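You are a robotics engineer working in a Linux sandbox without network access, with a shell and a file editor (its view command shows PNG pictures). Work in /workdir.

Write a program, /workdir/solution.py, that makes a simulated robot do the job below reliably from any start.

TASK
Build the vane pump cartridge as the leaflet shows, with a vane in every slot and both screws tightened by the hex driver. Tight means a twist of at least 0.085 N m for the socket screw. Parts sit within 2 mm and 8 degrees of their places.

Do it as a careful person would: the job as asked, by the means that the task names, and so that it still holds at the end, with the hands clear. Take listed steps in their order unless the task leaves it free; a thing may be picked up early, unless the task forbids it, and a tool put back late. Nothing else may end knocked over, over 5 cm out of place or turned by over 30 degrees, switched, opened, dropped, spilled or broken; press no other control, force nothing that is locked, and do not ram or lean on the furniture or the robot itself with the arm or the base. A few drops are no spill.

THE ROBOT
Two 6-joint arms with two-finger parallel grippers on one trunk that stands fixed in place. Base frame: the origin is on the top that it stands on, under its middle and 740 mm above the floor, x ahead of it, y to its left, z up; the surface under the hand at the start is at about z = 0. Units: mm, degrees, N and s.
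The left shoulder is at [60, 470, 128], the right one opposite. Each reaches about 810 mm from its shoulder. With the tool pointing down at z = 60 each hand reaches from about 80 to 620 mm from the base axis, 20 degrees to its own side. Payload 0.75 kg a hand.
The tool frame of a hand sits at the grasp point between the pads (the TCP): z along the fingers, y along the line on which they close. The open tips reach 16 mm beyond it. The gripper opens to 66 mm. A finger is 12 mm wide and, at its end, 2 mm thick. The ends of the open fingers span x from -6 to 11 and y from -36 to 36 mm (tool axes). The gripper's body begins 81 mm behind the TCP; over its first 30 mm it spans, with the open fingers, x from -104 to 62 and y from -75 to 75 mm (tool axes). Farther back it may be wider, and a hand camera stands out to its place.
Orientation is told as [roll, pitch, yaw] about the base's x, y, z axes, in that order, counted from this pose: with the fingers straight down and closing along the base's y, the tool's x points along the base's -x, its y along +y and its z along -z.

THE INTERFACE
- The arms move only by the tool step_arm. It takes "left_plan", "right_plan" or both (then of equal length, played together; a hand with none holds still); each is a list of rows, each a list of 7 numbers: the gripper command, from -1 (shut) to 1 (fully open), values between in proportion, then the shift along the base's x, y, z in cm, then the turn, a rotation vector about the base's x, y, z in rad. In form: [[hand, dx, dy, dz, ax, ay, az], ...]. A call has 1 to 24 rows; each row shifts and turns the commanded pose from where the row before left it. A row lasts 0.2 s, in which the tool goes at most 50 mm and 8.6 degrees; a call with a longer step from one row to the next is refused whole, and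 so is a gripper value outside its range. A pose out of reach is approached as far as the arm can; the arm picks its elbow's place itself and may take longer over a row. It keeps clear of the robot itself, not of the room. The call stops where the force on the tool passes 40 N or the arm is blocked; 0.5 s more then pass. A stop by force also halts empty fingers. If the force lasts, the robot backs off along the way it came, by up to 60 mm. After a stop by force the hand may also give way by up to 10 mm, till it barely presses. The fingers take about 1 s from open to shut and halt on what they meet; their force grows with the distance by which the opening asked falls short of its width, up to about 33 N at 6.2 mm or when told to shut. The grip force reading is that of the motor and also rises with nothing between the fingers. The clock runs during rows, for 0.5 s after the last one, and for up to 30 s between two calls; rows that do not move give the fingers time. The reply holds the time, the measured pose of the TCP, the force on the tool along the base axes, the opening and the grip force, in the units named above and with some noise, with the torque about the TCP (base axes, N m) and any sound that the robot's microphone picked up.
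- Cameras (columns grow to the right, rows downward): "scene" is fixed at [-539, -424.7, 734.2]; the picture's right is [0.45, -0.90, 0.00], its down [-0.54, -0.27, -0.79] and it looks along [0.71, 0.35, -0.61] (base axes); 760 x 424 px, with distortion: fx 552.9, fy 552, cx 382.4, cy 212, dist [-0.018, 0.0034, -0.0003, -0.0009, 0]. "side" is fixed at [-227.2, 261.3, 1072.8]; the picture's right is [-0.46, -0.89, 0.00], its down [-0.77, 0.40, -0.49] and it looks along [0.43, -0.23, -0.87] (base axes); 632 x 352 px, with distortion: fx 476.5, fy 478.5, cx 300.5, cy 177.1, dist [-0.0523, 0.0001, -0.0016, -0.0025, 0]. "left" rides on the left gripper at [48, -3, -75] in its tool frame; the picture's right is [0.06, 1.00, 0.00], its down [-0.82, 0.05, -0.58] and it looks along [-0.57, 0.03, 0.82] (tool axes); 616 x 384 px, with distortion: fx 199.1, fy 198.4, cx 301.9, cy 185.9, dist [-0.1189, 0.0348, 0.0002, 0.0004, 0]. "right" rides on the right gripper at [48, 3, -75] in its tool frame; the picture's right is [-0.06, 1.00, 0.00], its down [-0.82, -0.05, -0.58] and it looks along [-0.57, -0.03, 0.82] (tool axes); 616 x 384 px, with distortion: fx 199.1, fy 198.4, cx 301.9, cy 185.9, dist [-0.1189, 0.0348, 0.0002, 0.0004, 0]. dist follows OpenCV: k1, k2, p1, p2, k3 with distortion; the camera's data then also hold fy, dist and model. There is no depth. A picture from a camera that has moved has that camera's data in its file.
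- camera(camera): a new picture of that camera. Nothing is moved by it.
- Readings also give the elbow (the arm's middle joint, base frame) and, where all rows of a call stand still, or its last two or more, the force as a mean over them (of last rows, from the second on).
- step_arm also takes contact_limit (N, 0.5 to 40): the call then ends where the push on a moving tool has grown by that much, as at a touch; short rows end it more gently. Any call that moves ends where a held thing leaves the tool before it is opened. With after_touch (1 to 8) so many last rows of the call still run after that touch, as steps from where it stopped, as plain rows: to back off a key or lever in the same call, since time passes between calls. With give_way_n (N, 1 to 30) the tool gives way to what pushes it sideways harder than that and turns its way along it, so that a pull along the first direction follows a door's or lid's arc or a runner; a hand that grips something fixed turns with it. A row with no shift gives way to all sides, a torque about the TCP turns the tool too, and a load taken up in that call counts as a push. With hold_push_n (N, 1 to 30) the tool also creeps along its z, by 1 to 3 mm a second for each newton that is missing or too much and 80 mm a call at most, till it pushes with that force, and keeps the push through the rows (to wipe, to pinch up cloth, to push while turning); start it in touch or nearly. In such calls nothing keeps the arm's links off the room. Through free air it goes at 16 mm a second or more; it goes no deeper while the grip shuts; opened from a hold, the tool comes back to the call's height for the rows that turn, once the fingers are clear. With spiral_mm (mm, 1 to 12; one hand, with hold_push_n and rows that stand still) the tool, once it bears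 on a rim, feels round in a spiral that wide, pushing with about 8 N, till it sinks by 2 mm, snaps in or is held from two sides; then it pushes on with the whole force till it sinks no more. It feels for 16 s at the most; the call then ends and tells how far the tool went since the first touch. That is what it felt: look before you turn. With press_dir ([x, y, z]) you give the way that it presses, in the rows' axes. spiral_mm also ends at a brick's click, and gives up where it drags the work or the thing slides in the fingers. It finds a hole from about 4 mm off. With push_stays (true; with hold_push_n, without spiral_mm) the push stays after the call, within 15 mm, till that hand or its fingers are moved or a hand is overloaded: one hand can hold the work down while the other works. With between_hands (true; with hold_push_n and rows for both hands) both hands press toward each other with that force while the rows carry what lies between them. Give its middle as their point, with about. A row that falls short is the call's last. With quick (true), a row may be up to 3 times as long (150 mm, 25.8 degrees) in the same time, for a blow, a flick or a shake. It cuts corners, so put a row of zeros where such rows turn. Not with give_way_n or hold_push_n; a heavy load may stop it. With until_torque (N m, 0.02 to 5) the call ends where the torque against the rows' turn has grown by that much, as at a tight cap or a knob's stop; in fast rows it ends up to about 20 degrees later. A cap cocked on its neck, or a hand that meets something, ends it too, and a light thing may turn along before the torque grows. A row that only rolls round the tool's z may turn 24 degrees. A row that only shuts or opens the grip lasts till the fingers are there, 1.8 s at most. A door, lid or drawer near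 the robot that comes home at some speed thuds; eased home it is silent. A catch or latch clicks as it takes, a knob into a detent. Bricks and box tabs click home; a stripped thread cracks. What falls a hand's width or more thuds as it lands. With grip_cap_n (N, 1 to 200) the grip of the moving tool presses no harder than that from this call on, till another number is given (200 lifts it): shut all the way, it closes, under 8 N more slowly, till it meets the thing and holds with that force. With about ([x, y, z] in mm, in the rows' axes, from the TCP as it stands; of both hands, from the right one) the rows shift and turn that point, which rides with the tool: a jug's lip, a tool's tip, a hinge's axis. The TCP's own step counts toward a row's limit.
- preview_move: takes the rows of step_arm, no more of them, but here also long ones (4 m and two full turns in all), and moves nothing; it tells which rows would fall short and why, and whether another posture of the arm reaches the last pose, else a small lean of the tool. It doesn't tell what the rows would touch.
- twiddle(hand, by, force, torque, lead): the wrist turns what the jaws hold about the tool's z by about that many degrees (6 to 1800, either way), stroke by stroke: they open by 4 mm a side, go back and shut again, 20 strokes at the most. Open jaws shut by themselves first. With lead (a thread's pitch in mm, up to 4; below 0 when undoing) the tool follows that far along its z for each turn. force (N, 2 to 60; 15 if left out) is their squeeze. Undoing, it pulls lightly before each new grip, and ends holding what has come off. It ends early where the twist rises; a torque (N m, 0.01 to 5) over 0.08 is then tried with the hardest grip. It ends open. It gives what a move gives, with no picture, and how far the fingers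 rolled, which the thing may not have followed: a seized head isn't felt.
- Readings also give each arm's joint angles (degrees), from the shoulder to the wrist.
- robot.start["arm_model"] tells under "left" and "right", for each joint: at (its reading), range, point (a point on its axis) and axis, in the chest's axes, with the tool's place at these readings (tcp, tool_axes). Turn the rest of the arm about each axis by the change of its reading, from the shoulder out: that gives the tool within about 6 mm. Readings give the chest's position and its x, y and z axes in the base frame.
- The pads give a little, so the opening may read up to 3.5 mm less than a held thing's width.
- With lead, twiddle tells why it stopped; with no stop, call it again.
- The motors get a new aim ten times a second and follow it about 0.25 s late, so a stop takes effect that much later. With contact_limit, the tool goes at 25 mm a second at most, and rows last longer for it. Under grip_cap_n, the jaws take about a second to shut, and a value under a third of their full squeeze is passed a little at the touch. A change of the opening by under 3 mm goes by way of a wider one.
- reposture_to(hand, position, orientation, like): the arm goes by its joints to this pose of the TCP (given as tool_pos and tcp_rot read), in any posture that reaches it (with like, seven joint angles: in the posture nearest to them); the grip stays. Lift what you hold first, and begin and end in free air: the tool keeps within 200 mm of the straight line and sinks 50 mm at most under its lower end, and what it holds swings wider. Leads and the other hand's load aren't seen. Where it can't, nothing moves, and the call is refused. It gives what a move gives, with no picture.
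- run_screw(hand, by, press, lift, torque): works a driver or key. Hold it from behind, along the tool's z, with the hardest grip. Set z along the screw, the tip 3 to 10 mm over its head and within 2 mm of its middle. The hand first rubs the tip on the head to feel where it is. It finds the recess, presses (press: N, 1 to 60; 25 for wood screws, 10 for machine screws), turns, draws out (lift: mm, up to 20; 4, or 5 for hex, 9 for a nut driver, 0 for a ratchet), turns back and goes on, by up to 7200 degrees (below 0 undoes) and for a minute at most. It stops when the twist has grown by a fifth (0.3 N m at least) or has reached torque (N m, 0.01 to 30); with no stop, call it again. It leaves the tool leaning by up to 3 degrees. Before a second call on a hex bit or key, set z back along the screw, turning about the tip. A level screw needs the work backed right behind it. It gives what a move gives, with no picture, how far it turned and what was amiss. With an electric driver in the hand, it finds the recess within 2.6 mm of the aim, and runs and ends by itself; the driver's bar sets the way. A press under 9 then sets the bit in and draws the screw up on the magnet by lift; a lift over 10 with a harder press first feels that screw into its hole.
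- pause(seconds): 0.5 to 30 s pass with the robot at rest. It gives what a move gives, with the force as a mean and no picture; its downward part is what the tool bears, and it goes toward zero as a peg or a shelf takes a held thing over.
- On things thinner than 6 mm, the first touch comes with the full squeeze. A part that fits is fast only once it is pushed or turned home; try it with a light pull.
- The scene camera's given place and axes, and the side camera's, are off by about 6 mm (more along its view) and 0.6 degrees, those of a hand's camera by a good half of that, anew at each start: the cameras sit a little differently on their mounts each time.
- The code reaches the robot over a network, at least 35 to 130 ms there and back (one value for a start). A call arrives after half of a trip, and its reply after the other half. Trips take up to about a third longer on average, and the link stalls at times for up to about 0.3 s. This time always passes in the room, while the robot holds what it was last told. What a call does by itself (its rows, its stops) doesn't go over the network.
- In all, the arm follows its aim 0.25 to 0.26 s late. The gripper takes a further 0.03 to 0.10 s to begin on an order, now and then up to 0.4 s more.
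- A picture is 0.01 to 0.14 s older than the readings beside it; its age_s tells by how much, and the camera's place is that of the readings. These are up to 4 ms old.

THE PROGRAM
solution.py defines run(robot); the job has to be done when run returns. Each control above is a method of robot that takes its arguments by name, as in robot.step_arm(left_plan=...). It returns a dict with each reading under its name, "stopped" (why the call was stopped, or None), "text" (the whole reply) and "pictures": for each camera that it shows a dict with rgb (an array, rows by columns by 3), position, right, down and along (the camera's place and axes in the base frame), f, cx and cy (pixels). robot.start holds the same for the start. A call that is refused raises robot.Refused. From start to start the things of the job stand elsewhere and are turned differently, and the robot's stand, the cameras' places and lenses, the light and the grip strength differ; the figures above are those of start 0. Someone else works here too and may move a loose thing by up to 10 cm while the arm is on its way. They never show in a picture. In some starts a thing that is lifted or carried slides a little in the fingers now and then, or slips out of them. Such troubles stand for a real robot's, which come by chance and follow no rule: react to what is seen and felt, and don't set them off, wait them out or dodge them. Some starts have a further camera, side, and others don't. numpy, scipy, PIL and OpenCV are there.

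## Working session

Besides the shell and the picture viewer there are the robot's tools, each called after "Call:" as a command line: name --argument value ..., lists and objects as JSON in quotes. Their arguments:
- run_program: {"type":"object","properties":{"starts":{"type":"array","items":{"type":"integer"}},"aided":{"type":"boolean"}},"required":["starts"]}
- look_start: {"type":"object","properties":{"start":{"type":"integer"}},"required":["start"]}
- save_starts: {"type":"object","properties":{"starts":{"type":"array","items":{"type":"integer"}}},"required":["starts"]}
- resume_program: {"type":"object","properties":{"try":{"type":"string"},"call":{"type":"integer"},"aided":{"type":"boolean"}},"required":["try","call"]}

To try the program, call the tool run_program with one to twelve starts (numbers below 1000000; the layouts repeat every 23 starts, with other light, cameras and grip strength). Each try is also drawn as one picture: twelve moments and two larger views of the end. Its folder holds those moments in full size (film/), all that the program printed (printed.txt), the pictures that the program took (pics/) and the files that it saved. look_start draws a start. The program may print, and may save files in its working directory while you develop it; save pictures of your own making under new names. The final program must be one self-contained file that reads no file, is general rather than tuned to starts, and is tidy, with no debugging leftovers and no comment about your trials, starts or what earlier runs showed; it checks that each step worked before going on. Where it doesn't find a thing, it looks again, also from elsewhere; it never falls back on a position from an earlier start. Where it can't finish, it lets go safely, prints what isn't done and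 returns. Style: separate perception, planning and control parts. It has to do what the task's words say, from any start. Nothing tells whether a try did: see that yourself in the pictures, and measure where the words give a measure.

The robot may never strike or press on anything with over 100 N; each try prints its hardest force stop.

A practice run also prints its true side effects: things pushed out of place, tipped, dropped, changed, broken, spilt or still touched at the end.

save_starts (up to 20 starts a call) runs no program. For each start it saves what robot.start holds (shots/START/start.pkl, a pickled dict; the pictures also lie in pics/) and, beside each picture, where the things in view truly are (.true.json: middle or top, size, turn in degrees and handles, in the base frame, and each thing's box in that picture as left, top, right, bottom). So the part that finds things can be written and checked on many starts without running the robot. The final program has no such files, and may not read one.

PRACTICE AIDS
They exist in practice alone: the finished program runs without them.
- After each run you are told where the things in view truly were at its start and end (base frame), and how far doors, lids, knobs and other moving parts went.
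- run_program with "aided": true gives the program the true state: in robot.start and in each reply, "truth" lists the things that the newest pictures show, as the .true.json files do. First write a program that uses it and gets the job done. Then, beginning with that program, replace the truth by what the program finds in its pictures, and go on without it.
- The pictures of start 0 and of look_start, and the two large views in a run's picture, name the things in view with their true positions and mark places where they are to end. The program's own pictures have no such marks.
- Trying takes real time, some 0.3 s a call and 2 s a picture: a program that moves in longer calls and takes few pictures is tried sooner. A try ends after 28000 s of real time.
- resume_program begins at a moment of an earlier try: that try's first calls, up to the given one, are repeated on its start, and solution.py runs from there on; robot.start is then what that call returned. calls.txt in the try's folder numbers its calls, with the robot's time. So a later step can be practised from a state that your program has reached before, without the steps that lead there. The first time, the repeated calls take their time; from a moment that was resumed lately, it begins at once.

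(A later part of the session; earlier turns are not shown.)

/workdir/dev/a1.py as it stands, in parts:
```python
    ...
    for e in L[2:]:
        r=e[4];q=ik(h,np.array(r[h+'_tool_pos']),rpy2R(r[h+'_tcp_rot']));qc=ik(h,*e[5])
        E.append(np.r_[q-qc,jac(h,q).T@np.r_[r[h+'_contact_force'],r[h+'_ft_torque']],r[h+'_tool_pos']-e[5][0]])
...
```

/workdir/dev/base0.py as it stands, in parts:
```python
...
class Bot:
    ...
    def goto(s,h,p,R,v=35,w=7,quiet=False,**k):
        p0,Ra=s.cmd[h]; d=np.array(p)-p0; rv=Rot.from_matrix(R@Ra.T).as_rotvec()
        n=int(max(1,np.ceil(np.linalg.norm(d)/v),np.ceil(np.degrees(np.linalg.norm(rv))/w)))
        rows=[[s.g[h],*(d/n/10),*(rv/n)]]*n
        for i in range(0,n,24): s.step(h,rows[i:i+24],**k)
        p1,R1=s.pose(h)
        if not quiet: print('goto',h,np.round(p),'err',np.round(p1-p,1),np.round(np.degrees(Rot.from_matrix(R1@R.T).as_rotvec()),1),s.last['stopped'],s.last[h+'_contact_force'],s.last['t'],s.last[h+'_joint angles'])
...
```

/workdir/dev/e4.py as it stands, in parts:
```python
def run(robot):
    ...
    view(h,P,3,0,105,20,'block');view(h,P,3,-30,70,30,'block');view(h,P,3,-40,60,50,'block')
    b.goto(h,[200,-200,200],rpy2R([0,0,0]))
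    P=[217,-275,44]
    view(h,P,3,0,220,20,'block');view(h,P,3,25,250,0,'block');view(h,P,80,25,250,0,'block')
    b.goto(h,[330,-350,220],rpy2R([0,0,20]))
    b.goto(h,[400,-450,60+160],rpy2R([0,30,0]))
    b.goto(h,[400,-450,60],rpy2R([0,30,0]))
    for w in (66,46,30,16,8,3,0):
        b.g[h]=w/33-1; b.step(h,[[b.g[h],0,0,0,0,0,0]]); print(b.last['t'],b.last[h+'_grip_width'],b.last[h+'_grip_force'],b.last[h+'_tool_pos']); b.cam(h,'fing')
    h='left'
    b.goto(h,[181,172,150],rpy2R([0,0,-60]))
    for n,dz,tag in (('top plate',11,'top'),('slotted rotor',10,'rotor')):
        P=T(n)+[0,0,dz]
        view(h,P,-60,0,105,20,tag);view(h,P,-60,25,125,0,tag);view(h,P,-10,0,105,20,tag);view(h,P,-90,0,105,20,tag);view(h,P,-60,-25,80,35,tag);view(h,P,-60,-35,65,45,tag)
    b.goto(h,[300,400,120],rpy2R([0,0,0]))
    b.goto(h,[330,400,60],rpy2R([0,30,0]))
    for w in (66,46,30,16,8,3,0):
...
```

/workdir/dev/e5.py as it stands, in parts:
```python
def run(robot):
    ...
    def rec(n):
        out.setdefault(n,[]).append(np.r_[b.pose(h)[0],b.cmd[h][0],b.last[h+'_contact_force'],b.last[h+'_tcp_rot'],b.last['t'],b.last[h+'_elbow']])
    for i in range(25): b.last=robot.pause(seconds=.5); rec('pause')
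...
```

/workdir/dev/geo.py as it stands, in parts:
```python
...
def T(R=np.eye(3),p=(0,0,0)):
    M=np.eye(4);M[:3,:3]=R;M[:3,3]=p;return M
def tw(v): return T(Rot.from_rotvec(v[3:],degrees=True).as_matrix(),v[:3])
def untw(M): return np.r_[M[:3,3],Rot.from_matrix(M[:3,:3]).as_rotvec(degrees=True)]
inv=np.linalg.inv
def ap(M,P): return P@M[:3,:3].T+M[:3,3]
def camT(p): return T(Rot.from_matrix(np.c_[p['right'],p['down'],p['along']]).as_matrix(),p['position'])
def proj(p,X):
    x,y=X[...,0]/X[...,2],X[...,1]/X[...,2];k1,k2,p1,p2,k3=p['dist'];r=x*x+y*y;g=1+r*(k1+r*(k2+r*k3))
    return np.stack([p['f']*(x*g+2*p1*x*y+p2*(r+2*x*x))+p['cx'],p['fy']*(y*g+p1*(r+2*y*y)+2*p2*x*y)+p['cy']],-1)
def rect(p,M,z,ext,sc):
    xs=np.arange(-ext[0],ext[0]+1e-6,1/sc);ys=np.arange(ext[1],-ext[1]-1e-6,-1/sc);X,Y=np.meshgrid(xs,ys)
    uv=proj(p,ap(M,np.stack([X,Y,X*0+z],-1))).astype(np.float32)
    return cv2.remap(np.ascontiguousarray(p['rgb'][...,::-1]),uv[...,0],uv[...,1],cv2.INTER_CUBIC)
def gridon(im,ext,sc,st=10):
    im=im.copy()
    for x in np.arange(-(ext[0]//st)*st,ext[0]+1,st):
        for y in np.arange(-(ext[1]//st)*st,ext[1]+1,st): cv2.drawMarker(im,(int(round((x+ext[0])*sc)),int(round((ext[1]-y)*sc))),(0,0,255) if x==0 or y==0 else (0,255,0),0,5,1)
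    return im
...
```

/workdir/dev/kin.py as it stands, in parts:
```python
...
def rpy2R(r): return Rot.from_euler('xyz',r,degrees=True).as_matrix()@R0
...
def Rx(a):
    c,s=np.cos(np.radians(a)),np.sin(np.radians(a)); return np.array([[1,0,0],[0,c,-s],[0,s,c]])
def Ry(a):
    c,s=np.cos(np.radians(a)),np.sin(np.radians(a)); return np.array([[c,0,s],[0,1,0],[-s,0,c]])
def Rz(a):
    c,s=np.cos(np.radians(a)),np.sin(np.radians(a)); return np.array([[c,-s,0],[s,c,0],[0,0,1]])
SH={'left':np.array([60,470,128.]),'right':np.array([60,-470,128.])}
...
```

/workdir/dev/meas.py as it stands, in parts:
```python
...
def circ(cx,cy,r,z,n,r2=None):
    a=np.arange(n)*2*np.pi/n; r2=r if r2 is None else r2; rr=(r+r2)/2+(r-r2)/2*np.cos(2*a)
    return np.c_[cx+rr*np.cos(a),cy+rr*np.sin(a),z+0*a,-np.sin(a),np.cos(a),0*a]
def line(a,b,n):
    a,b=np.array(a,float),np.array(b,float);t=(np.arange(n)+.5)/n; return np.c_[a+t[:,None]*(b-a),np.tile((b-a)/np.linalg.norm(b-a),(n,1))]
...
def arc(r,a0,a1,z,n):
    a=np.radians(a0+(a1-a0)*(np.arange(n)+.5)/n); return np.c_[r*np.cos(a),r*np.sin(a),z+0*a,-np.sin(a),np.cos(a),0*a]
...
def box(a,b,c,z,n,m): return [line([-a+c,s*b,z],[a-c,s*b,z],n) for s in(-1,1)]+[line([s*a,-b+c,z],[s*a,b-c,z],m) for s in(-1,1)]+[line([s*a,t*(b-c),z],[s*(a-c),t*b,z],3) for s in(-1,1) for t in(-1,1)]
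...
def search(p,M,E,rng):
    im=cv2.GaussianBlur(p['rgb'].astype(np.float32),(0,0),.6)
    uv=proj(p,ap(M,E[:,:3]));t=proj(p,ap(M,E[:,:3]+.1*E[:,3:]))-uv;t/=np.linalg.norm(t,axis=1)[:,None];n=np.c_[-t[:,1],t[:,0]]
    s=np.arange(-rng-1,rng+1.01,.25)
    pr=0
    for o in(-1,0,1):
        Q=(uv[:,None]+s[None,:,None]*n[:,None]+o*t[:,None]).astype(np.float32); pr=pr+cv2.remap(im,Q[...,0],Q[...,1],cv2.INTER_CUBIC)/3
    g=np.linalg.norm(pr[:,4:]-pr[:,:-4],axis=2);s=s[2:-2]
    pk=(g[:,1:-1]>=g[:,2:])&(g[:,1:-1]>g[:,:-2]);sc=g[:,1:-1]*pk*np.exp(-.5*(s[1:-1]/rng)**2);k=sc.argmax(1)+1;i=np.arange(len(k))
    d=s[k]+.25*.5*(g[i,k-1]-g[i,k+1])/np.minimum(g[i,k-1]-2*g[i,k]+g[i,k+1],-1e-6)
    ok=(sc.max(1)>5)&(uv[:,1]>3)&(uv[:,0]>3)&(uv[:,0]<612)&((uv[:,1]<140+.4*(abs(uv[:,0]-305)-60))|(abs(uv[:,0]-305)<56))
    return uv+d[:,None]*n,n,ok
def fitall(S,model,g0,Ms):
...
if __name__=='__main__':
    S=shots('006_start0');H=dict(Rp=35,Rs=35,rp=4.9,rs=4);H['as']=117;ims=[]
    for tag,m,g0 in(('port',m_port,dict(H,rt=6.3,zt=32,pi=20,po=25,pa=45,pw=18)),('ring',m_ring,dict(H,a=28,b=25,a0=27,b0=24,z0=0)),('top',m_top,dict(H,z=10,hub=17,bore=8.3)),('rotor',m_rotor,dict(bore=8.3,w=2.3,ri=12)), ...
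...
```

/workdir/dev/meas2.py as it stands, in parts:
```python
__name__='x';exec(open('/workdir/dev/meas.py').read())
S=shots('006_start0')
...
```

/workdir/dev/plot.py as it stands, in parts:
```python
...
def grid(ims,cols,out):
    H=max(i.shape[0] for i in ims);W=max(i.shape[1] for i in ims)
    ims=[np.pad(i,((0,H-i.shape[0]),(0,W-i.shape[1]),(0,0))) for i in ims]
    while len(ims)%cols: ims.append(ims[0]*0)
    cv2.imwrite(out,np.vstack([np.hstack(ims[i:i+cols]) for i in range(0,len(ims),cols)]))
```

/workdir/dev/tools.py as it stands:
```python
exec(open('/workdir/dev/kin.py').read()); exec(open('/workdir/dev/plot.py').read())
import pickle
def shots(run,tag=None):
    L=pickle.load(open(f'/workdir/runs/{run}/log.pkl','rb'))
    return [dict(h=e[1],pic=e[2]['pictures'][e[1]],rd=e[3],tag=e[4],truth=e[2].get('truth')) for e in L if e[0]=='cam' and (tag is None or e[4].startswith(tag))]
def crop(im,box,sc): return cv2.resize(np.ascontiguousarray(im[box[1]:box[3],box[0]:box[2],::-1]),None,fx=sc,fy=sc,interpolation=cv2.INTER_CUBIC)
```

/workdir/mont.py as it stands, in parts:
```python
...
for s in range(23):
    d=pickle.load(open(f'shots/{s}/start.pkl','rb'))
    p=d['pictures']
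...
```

View /workdir/v/a.png

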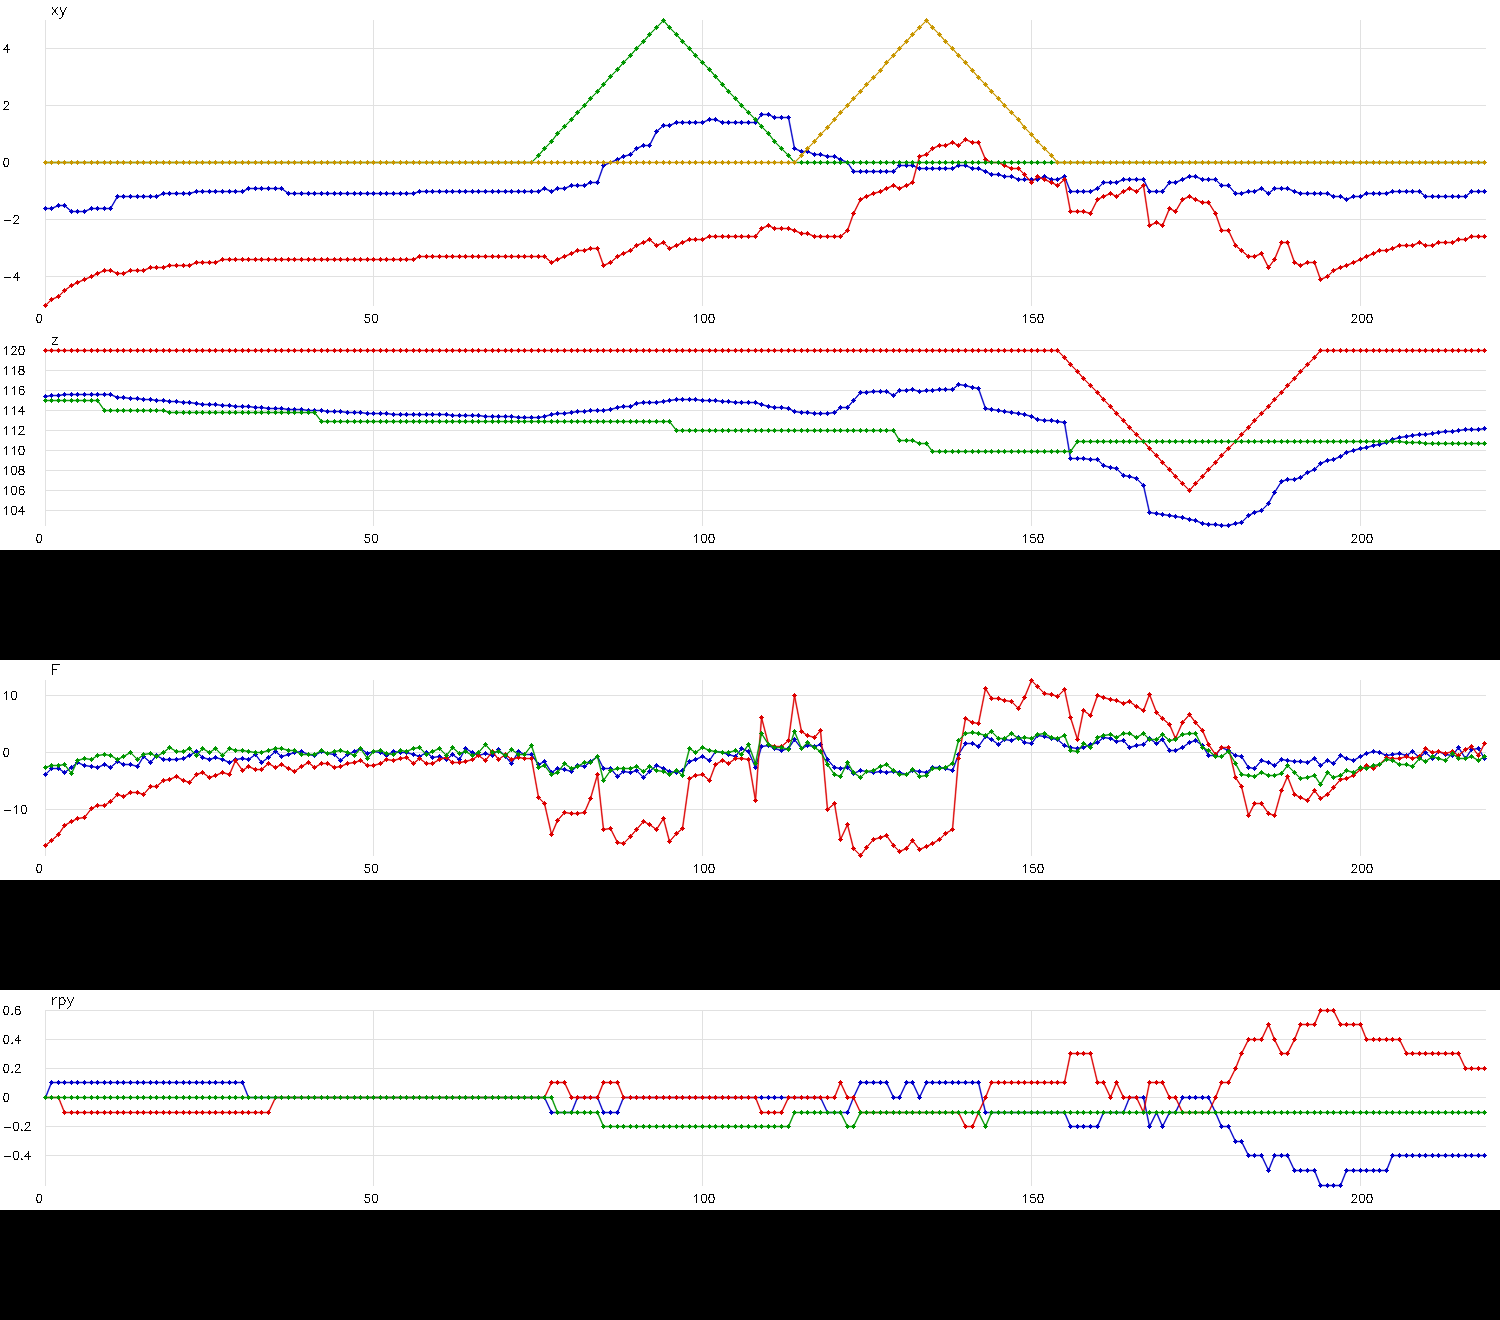

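```bash
cd /workdir; cat > dev/meas3.py <<'E'
__name__='x';src=open('/workdir/dev/meas.py').read().replace("&((uv[:,1]<140+.4*(abs(uv[:,0]-305)-60))|(abs(uv[:,0]-305)<56))","").replace("sc.max(1)>5","sc.max(1)>25");exec(src)
from scipy.sparse import lil_matrix
cams=[];X={'left':[],'right':[]}
for s in range(23):
    d=pickle.load(open(f'shots/{s}/start.pkl','rb'))
    for h in X:
        X[h].append(untw(inv(T(rpy2R(d[h+'_tcp_rot']),d[h+'_tool_pos']))@camT(d['pictures'][h])))
        cams.append((h,[(d['pictures'][h],66.)]))
    if s<3: print({k:d['pictures']['left'][k] for k in('f','fy','cx','cy','dist')})
for h in X: print(h,np.mean(X[h],0).round(3).tolist(),np.std(X[h],0));X[h]=tw(np.mean(X[h],0));print(X[h].round(4).tolist())
for i,h in enumerate(X): cams[i][1].extend([(s['pic'],s['rd'][h+'_grip_width']) for s in shots('006_start0','fing') if s['h']==h][:4])
def model(g,w):
    xf,yf,xr,yr,ax,ay,cx,cy,ya,zr=g;E=[]
    for s in(-1,1):
        m=np.array([1,s,1]);F=np.array([xf,w/2+yf,16]);B=np.array([xr,w/2+yr,16+zr]);A=F+[0,ya,0]
        da=np.array([ax,ay,-1]);dc=np.array([cx,cy,-1])
        E+=[line((A+da*2)*m,(A+da*28)*m,14),line((F*.8+B*.2)*m,(F*.2+B*.8)*m,7),line((B+dc*2)*m,(B+dc*28)*m,14)]
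    return np.vstack(E)
g=np.array([5,0,-5,0,.2,.4,-.1,0.05,1,0]);V=np.zeros((len(cams),6))
# coarse: dark apex
for i,(h,P) in enumerate(cams):
    p=P[0][0];gr=cv2.GaussianBlur(p['rgb'].astype(np.float32).mean(2),(0,0),1.2);gx,gy=cv2.Sobel(gr,-1,1,0),cv2.Sobel(gr,-1,0,1);best=0;E=model(g,66)
    for dx in np.arange(-9,9.1,.75):
      for dy in np.arange(-8,8.1,.75):
        for dz in np.arange(-9,9.1,1.5):
            M=inv(T(p=[dx,dy,dz])@X[h]);uv=proj(p,ap(M,E[:,:3]));t=proj(p,ap(M,E[:,:3]+.1*E[:,3:]))-uv;t/=np.linalg.norm(t,axis=1)[:,None];u,v=np.round(uv).astype(int).T
            sc=np.sqrt(abs(-t[:,1]*gx[v,u]+t[:,0]*gy[v,u])).mean()
            if sc>best: best=sc;V[i,:3]=dx,dy,dz
def Mof(h,v): return inv(T(p=v[:3])@X[h]@tw(np.r_[0,0,0,v[3:]]))
for rng in(8,5,4,3,2,1.5):
    C=[[search(p,Mof(h,V[i]),model(g,w),rng) for p,w in P] for i,(h,P) in enumerate(cams)]
    def res(x):
        r=[x[9:10]*.2];mm={}
        for i,(h,P) in enumerate(cams):
            v=x[10+6*i:][:6];M=Mof(h,v);r.append(v*np.array([1/3,1/3,1/3,1/.3,1/.3,1/.3])*.15)
            for (p,w),(q,n,ok) in zip(P,C[i]):
                if w not in mm: mm[w]=model(x[:10],w)
                r.append(((proj(p,ap(M,mm[w][ok,:3]))-q[ok])*n[ok]).sum(1))
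        return np.concatenate(r)
    o=least_squares(res,np.r_[g,V.ravel()],loss='soft_l1',f_scale=rng/4,max_nfev=8);g=o.x[:10];V=o.x[10:].reshape(-1,6);print(g.round(3).tolist(),np.median(abs(o.fun)))
print(V[:8],V.mean(0),V.std(0),abs(V).max(0))
E
time python3 dev/meas3.py
```

```text
{'f': 199.1, 'fy': 198.4, 'cx': 301.9, 'cy': 185.9, 'dist': array([-0.12,  0.03,  0.  ,  0.  ,  0.  ])}
{'f': 199.1, 'fy': 198.4, 'cx': 301.9, 'cy': 185.9, 'dist': array([-0.12,  0.03,  0.  ,  0.  ,  0.  ])}
{'f': 199.1, 'fy': 198.4, 'cx': 301.9, 'cy': 185.9, 'dist': array([-0.12,  0.03,  0.  ,  0.  ,  0.  ])}
left [48.404, -2.937, -75.022, -28.098, -26.442, 83.632] [0.96 0.7  0.18 0.06 0.06 0.06]
[[0.0598, -0.8166, -0.5741, 48.4038], [0.9982, 0.0488, 0.0346, -2.9369], [-0.0003, -0.5751, 0.8181, -75.0223], [0.0, 0.0, 0.0, 1.0]]
right [47.818, 2.822, -74.29, -26.874, -28.515, 90.212] [0.54 0.31 0.19 0.05 0.06 0.07]
[[-0.0598, -0.8168, -0.5739, 47.8182], [0.9982, -0.049, -0.0342, 2.8216], [-0.0002, -0.5749, 0.8182, -74.2903], [0.0, 0.0, 0.0, 1.0]]
[4.808, 0.845, -4.286, 0.733, 0.21, 0.405, -0.311, 0.06, 0.903, -0.486] 0.29087236077542766
[8.638, -0.562, -1.304, -0.157, 0.201, 0.434, -0.373, 0.104, 3.145, 1.58] 0.10440631963008329
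[8.236, -0.047, -1.444, -0.072, 0.203, 0.419, -0.365, 0.1, 2.205, 0.149] 0.08763073155968715
[8.206, -0.02, -1.421, -0.084, 0.204, 0.417, -0.365, 0.101, 2.156, 0.03] 0.08862891716564722
[8.214, -0.019, -1.428, -0.085, 0.202, 0.423, -0.366, 0.101, 2.095, 0.016] 0.08928116848387427
[8.194, -0.019, -1.446, -0.08, 0.203, 0.418, -0.365, 0.1, 2.119, 0.032] 0.08777617786167859
[[-1.51 -2.85 -6.31  0.43  0.29 -0.06]
 [ 3.07  0.19 -0.62  0.09  0.07 -0.22]
 [ 1.88 -0.08 -2.82 -0.    0.46  0.42]
 [ 1.91 -0.02 -5.52  0.31 -0.38  0.21]
 [-5.06 -4.21  3.44 -0.12  0.42  0.1 ]
 [ 1.71  0.1  -7.34  0.31  0.32  0.23]
 [-1.15  0.11 -4.74  0.13  0.46  0.13]
 [ 0.49 -2.48 -4.4   0.01 -0.08  0.28]] [-0.04 -0.03 -0.79 -0.01  0.15  0.08] [2.41 2.3  3.58 0.21 0.33 0.23] [5.22 5.12 8.08 0.45 0.66 0.58]
real	1m20.984s
user	1m27.370s
sys	0m0.328s
```

```bash
cd /workdir; cat > dev/meas4.py <<'E'
__name__='x';exec(open('/workdir/dev/meas.py').read())
A=shots('006_start0','block')
def m_block(g):
    E=box(105,g['w'],g['c'],g['z'],70,20)+[line([-100,-g['w'],0],[100,-g['w'],0],40)]
    for k in('p1','p2'): E+=[circ(g[k],0,g['rp'],44,12),arc(g['rh'],200,340,g['z'],6)+[g[k],0,0,0,0,0]]
    for k in('s1','s2'): E+=[circ(g[k],0,g['rs'],46,12)]
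    E+=[circ(85,0,g['rc'],34,20)]
    return np.vstack(E)
W=T(Rz(-87),[213,-179,0])@T(p=[85,0,0])
g,Ms=fitall(A,m_block,dict(w=22.5,c=4,z=16,p1=-85,p2=-47.3,s1=-9.5,s2=28.5,rp=3.3,rh=5,rs=4.7,rc=10),[inv(T(p=[-4,0,-1])@camT(s['pic'])@T(camT(s['pic'])[:3,:3].T@Rz(2.7)@Ry(-1)@camT(s['pic'])[:3,:3]))@W for s in A])
ims=[]
for s,M in zip(A,Ms):
    C=W@inv(M);C0=camT(s['pic']);print('   ',C[:3,3]-C0[:3,3],untw(C@inv(C0))[3:])
    im=crop(s['pic']['rgb'],(100,0,500,200),2)
    for u,v in proj(s['pic'],ap(M,m_block(g)[:,:3])): cv2.circle(im,(int((u-100+.5)*2),int((v+.5)*2)),0,(0,0,255),-1)
    ims.append(im)
grid(ims,2,'v/a.png')
# side views
ims=[]
for st,cam,P,e,sc in((15,'scene',[155+170*np.cos(np.radians(-73)),-273+170*np.sin(np.radians(-73)),70],(50,90),4),(6,'scene',[312.4,-487.4,254.3+100],(150,180),2),(15,'scene',[312.3,-433.1,327.2],(120,180),2),(6,'scene',[0,0,160],(130,180),2)):
    p=pickle.load(open(f'shots/{st}/start.pkl','rb'))['pictures'][cam];d=np.array(P)-p['position'];yaw=np.degrees(np.arctan2(d[1],d[0]))
    print(yaw);ims.append(gridon(rect(p,inv(camT(p))@T(Rz(yaw-90)@Rx(90),P),0,e,sc),e,sc,20))
cv2.imwrite('v/b.png',np.hstack([i[:720] for i in ims]))
E
time python3 dev/meas4.py
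```

```text
{'w': 22.37, 'c': 4.07, 'z': 17.64, 'p1': -84.97, 'p2': -46.6, 's1': -8.63, 's2': 29.12, 'rp': 3.07, 'rh': 5.09, 'rs': 4.71, 'rc': 8.27} mad 0.178
    [-2.88 -2.59 -0.38] [ 0.   -0.71  2.72]
    [-3.97 -1.69 -1.69] [-0.94 -0.61  2.88]
    [-3.81 -1.4  -1.93] [-1.28 -0.36  2.94]
    [-2.63 -0.79 -0.92] [-0.58 -1.02  2.24]
    [-8.72 -0.9  -1.26] [ 0.18 -2.3   1.86]
    [-4.89 -2.39  0.45] [ 0.05 -1.44  2.2 ]
135.62510023396817
26.452920053128317
126.26489606148323
65.30948544579093
real	0m4.694s
user	0m8.261s
sys	0m0.247s
```

View /workdir/v/a.png

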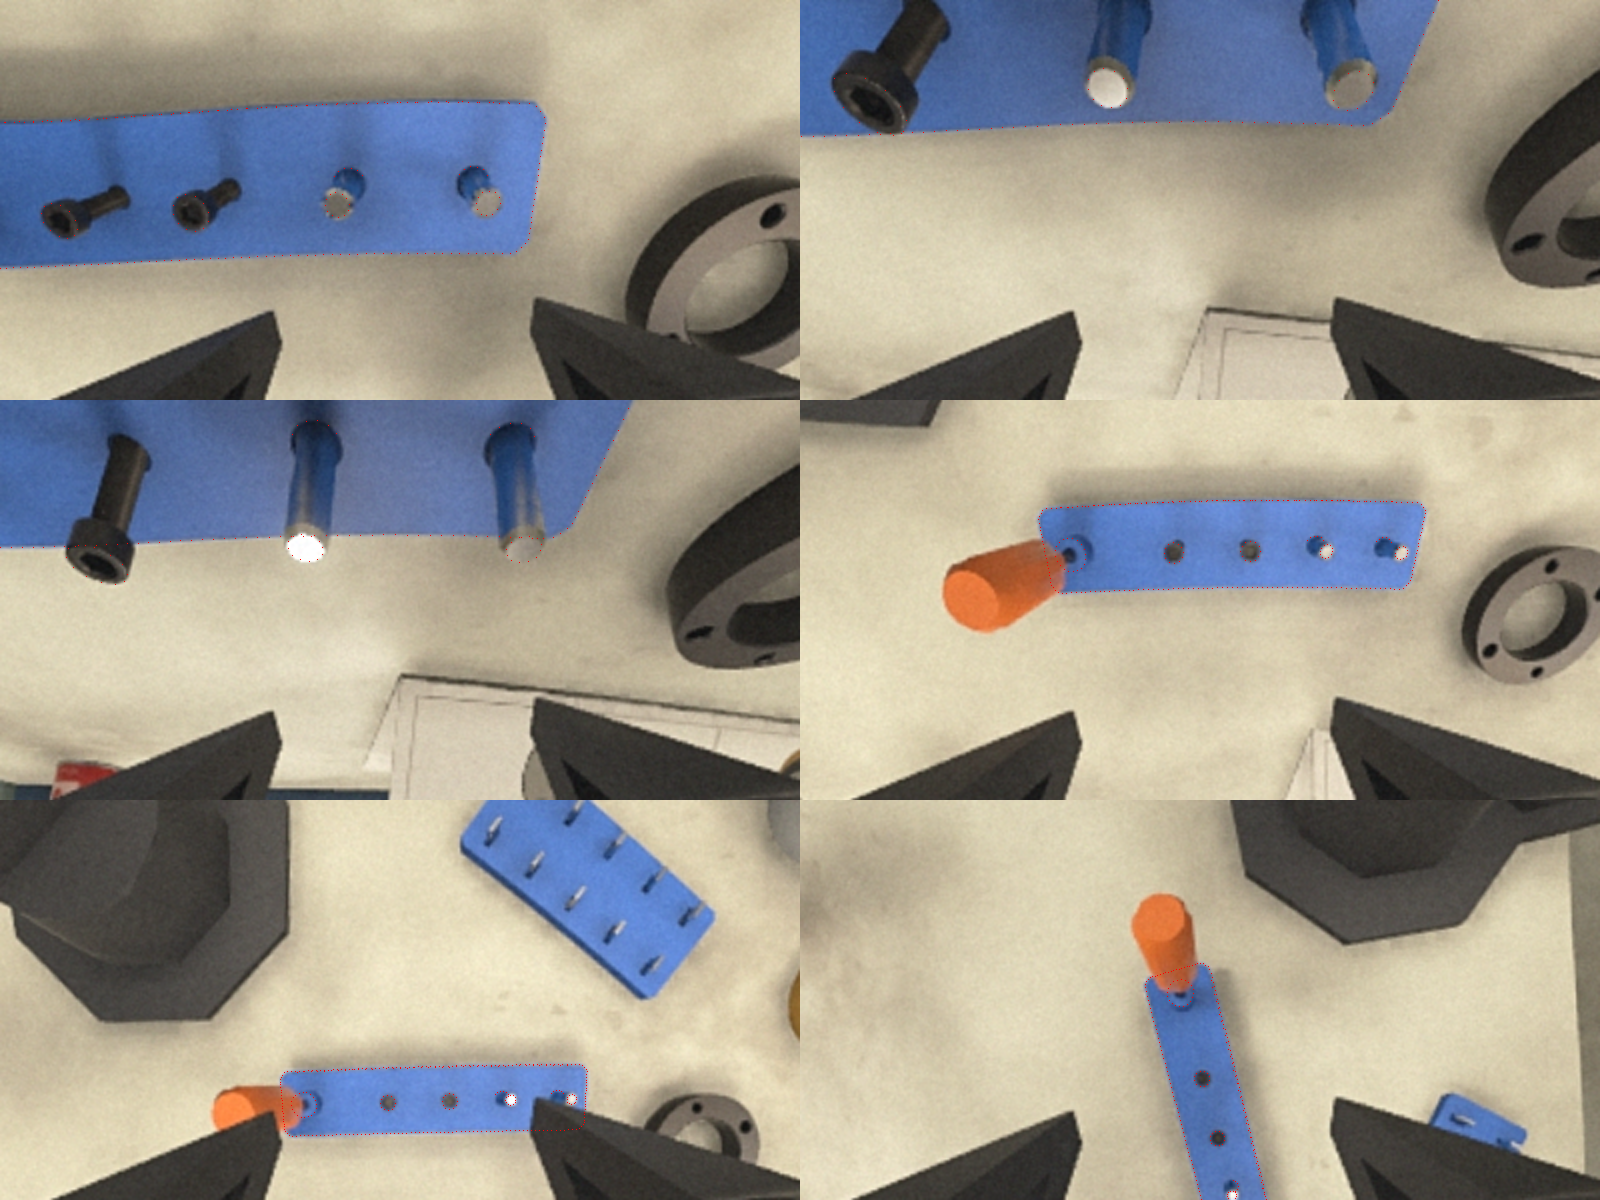

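View /workdir/v/b.png

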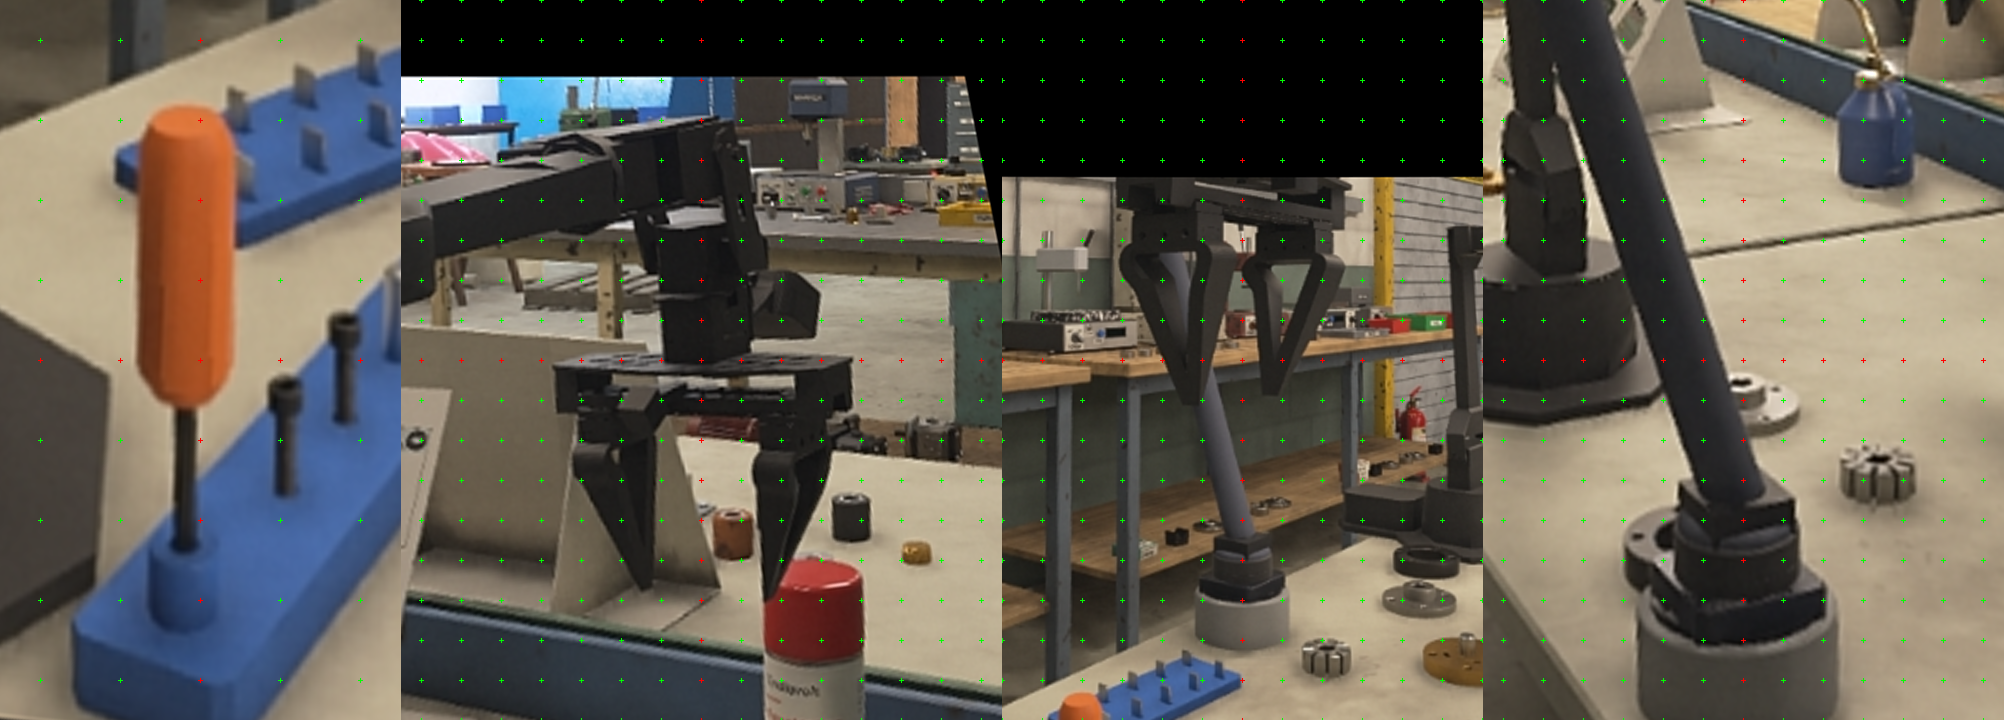

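```bash
cd /workdir; cat > dev/e6.py <<'E'
def run(robot):
    b=Bot(robot); out={}
    P={'right':np.array([170,30,120.]),'left':np.array([260,270,120.])}
    b.goto('right',[200,-150,250],rpy2R([0,0,40]))
    b.goto('right',P['right'],rpy2R([0,0,0])); b.goto('left',P['left'],rpy2R([0,0,0]))
    F={h:Rz(np.degrees(np.arctan2(*(P[h]-SH[h])[1::-1]))) for h in P}
    cur=np.zeros(3)
    def go(pts):
        nonlocal cur
        D=np.diff(np.vstack([cur,pts]),axis=0); cur=np.array(pts[-1],float)
        r=robot.step_arm(**{h+'_plan':[[1.,*map(float,F[h]@d/10),0,0,0] for d in D] for h in P})
        return np.array([F[h].T@(np.array(r[h+'_tool_pos'])-P[h])-cur for h in P])
    rng=np.random.default_rng(1)
    def L(o,fr): return np.array(fr)[:,None]*np.array(o,float)
    a=np.arange(9)*np.pi/2;rr=np.linspace(5,0,9)
    paths={'up':L([0,0,24],[1,.6,.3,0,0]),'-r+t':L([-6,6,24],[1,.6,.3,0,0]),'+r+t':L([6,6,24],[1,.6,.3,0,0]),'lat':L([-5,5,0],[1,1,0,0]),'lat+':L([5,5,0],[1,1,0,0]),'latslow':L([-6,6,0],[1,.75,.5,.25,0,0]),'big':L([-15,15,15],[1,1,0,0]),'spiral':np.c_[rr*np.cos(a),rr*np.sin(a),0*a]}
    for n,pa in paths.items():
        E=[]
        for i in range(9):
            t=rng.normal(size=3)*[.8,.8,.5]
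            e1=go(t+pa); e2=go(t+L([0,0,-5],[.5,1])); E.append(np.c_[e1,e2-e1])
            if 'lat' in n or n=='spiral': go(t+L([0,0,20],[1,.5,0]))
        E=np.array(E[1:]);out[n]=E
        for k in range(2): print('%8s'%n,'far ' if k==0 else 'near','mean',E[:,k].mean(0),'std',E[:,k].std(0))
    pickle.dump(out,open('out.pkl','wb'))
E
cat dev/kin.py dev/base0.py dev/e6.py > solution.py
```

```text
(no output)
```

Call:
run_program --starts '[7]' --aided true

```text
start 7: the program ran to its end; ended at 235 s after 183 calls; force stops 0; side effects: none; picture: runs/008_start7/film.png
truly, at the start (base frame, mm): port plate middle [139.0, 10.0, 16.0], turned -98.0 degrees; cam ring middle [-13.0, 269.0, 10.0], turned 130.0 degrees; slotted rotor middle [188.0, 347.0, 10.0], turned -176.0 degrees; top plate middle [126.0, 154.0, 12.0], turned -109.0 degrees; vane middle [55.0, -152.0, 14.0], turned 20.0 degrees; vane middle [66.0, -184.0, 14.0], turned 20.0 degrees; vane middle [77.0, -216.0, 14.0], turned 20.0 degrees; vane middle [89.0, -248.0, 14.0], turned 20.0 degrees; vane middle [100.0, -280.0, 14.0], turned 20.0 degrees; vane middle [94.0, -138.0, 14.0], turned 20.0 degrees; vane middle [106.0, -170.0, 14.0], turned 20.0 degrees; vane middle [117.0, -202.0, 14.0], turned 20.0 degrees; vane middle [128.0, -234.0, 14.0], turned 20.0 degrees; vane middle [140.0, -266.0, 14.0], turned 20.0 degrees; locating pin middle [278.0, -82.0, 24.0], turned -105.0 degrees; locating pin middle [268.0, -118.0, 24.0], turned -105.0 degrees
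truly, at the end (base frame, mm): port plate middle [139.0, 10.0, 16.0], turned -98.0 degrees; cam ring middle [-13.0, 269.0, 10.0], turned 130.0 degrees; slotted rotor middle [188.0, 347.0, 10.0], turned -176.0 degrees; top plate middle [126.0, 154.0, 12.0], turned -109.0 degrees; vane middle [55.0, -152.0, 14.0], turned 20.0 degrees; vane middle [66.0, -184.0, 14.0], turned 20.0 degrees; vane middle [77.0, -216.0, 14.0], turned 20.0 degrees; vane middle [89.0, -248.0, 14.0], turned 20.0 degrees; vane middle [100.0, -280.0, 14.0], turned 20.0 degrees; vane middle [94.0, -138.0, 14.0], turned 20.0 degrees; vane middle [106.0, -170.0, 14.0], turned 20.0 degrees; vane middle [117.0, -202.0, 14.0], turned 20.0 degrees; vane middle [128.0, -234.0, 14.0], turned 20.0 degrees; vane middle [140.0, -266.0, 14.0], turned 20.0 degrees; locating pin middle [278.0, -82.0, 24.0], turned -105.0 degrees; locating pin middle [268.0, -118.0, 24.0], turned -105.0 degrees
goto right [ 200 -150  250] err [-2.5 -5.3 -3.3] [-0.4 -0.1 -0.2] None [-3.7, -8.3, -4.5] 2.4 [66.6, -2.7, 0.0, 89.7, -0.3, 93.4, 26.7]
goto right [170.  30. 120.] err [-1.1 -4.3 -5.3] [-1.1 -0.3  0.4] None [-3.1, -14.2, -3.0] 4.3 [77.8, 32.9, 0.0, 63.4, -0.5, 84.8, 77.5]
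goto left [260. 270. 120.] err [-0.1  1.7  5.9] [ 0.4 -0.3 -0.1] None [1.0, 0.2, 5.2] 6.5 [45.1, -10.8, 0.0, 122.0, -0.5, 68.9, 45.1]
      up far  mean [-0.86  0.34 -3.76 -0.11  0.04  1.09] std [0.68 0.51 1.75 0.68 0.13 1.3 ]
      up near mean [-0.97  0.93  4.5   0.33 -0.13  0.36] std [0.74 0.45 0.45 0.52 0.17 0.35]
    -r+t far  mean [-0.66  2.05 -2.71  0.19 -0.21  0.91] std [0.44 0.58 1.8  0.47 0.21 1.15]
    -r+t near mean [-1.31  2.08  4.91  0.42 -0.27  0.2 ] std [0.57 0.52 0.58 0.51 0.26 0.34]
    +r+t far  mean [-0.45  2.31 -9.59 -0.09 -0.17  0.94] std [0.42 0.81 1.9  0.51 0.21 1.08]
    +r+t near mean [-1.4   2.37  2.4   0.31 -0.2   1.88] std [0.53 0.56 0.81 0.42 0.23 0.69]
     lat far  mean [ -2.4    1.84 -10.3    1.45  -0.12   4.81] std [0.42 0.24 1.28 0.31 0.26 0.83]
     lat near mean [-4.2   2.73  0.89  3.24 -0.16  3.75] std [0.37 0.54 0.28 0.31 0.27 0.26]
    lat+ far  mean [ -1.06   1.58 -12.69  -0.03  -0.16   1.7 ] std [0.58 0.57 2.1  0.41 0.4  1.24]
    lat+ near mean [-0.53  3.09  0.3   0.03 -0.38  2.31] std [0.35 0.29 0.42 0.53 0.23 0.55]
 latslow far  mean [-3.66  0.94 -8.23  1.63 -0.27  4.95] std [0.49 0.75 1.18 0.3  0.26 0.43]
 latslow near mean [-4.44  2.84  1.03  3.09 -0.28  3.  ] std [0.45 0.33 0.35 0.56 0.48 0.36]
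     big far  mean [-5.51 -1.17 -4.45  2.41  0.08  3.04] std [0.76 0.59 0.82 0.22 0.1  0.79]
     big near mean [-4.38  2.76  1.67  3.35 -0.13  3.04] std [0.49 0.44 0.58 0.52 0.21 0.52]
  spiral far  mean [-2.66 -2.35 -9.98  0.63  0.02  3.03] std [0.58 0.46 1.77 0.57 0.16 1.5 ]
  spiral near mean [-2.72  2.73  0.64  2.05  0.    3.77] std [0.24 0.37 0.31 0.32 0.09 0.58]
```

```bash
cd /workdir; python3 -c "
exec(open('dev/geo.py').read())
ims=[]
for st in range(23):
    P=pickle.load(open(f'shots/{st}/start.pkl','rb'))['pictures']
    p=min((P['scene'],P['side']),key=lambda p:p['along'][2])
    e=(450,350);sc=.42
    im=gridon(rect(p,inv(camT(p))@T(Rz(-90),[100,0,0]),0,e,sc),e,sc,100);cv2.putText(im,str(st),(3,20),0,.7,(0,0,255),2);ims.append(im)
grid(ims,5,'v/a.png')
"
```

```text
(no output)
```

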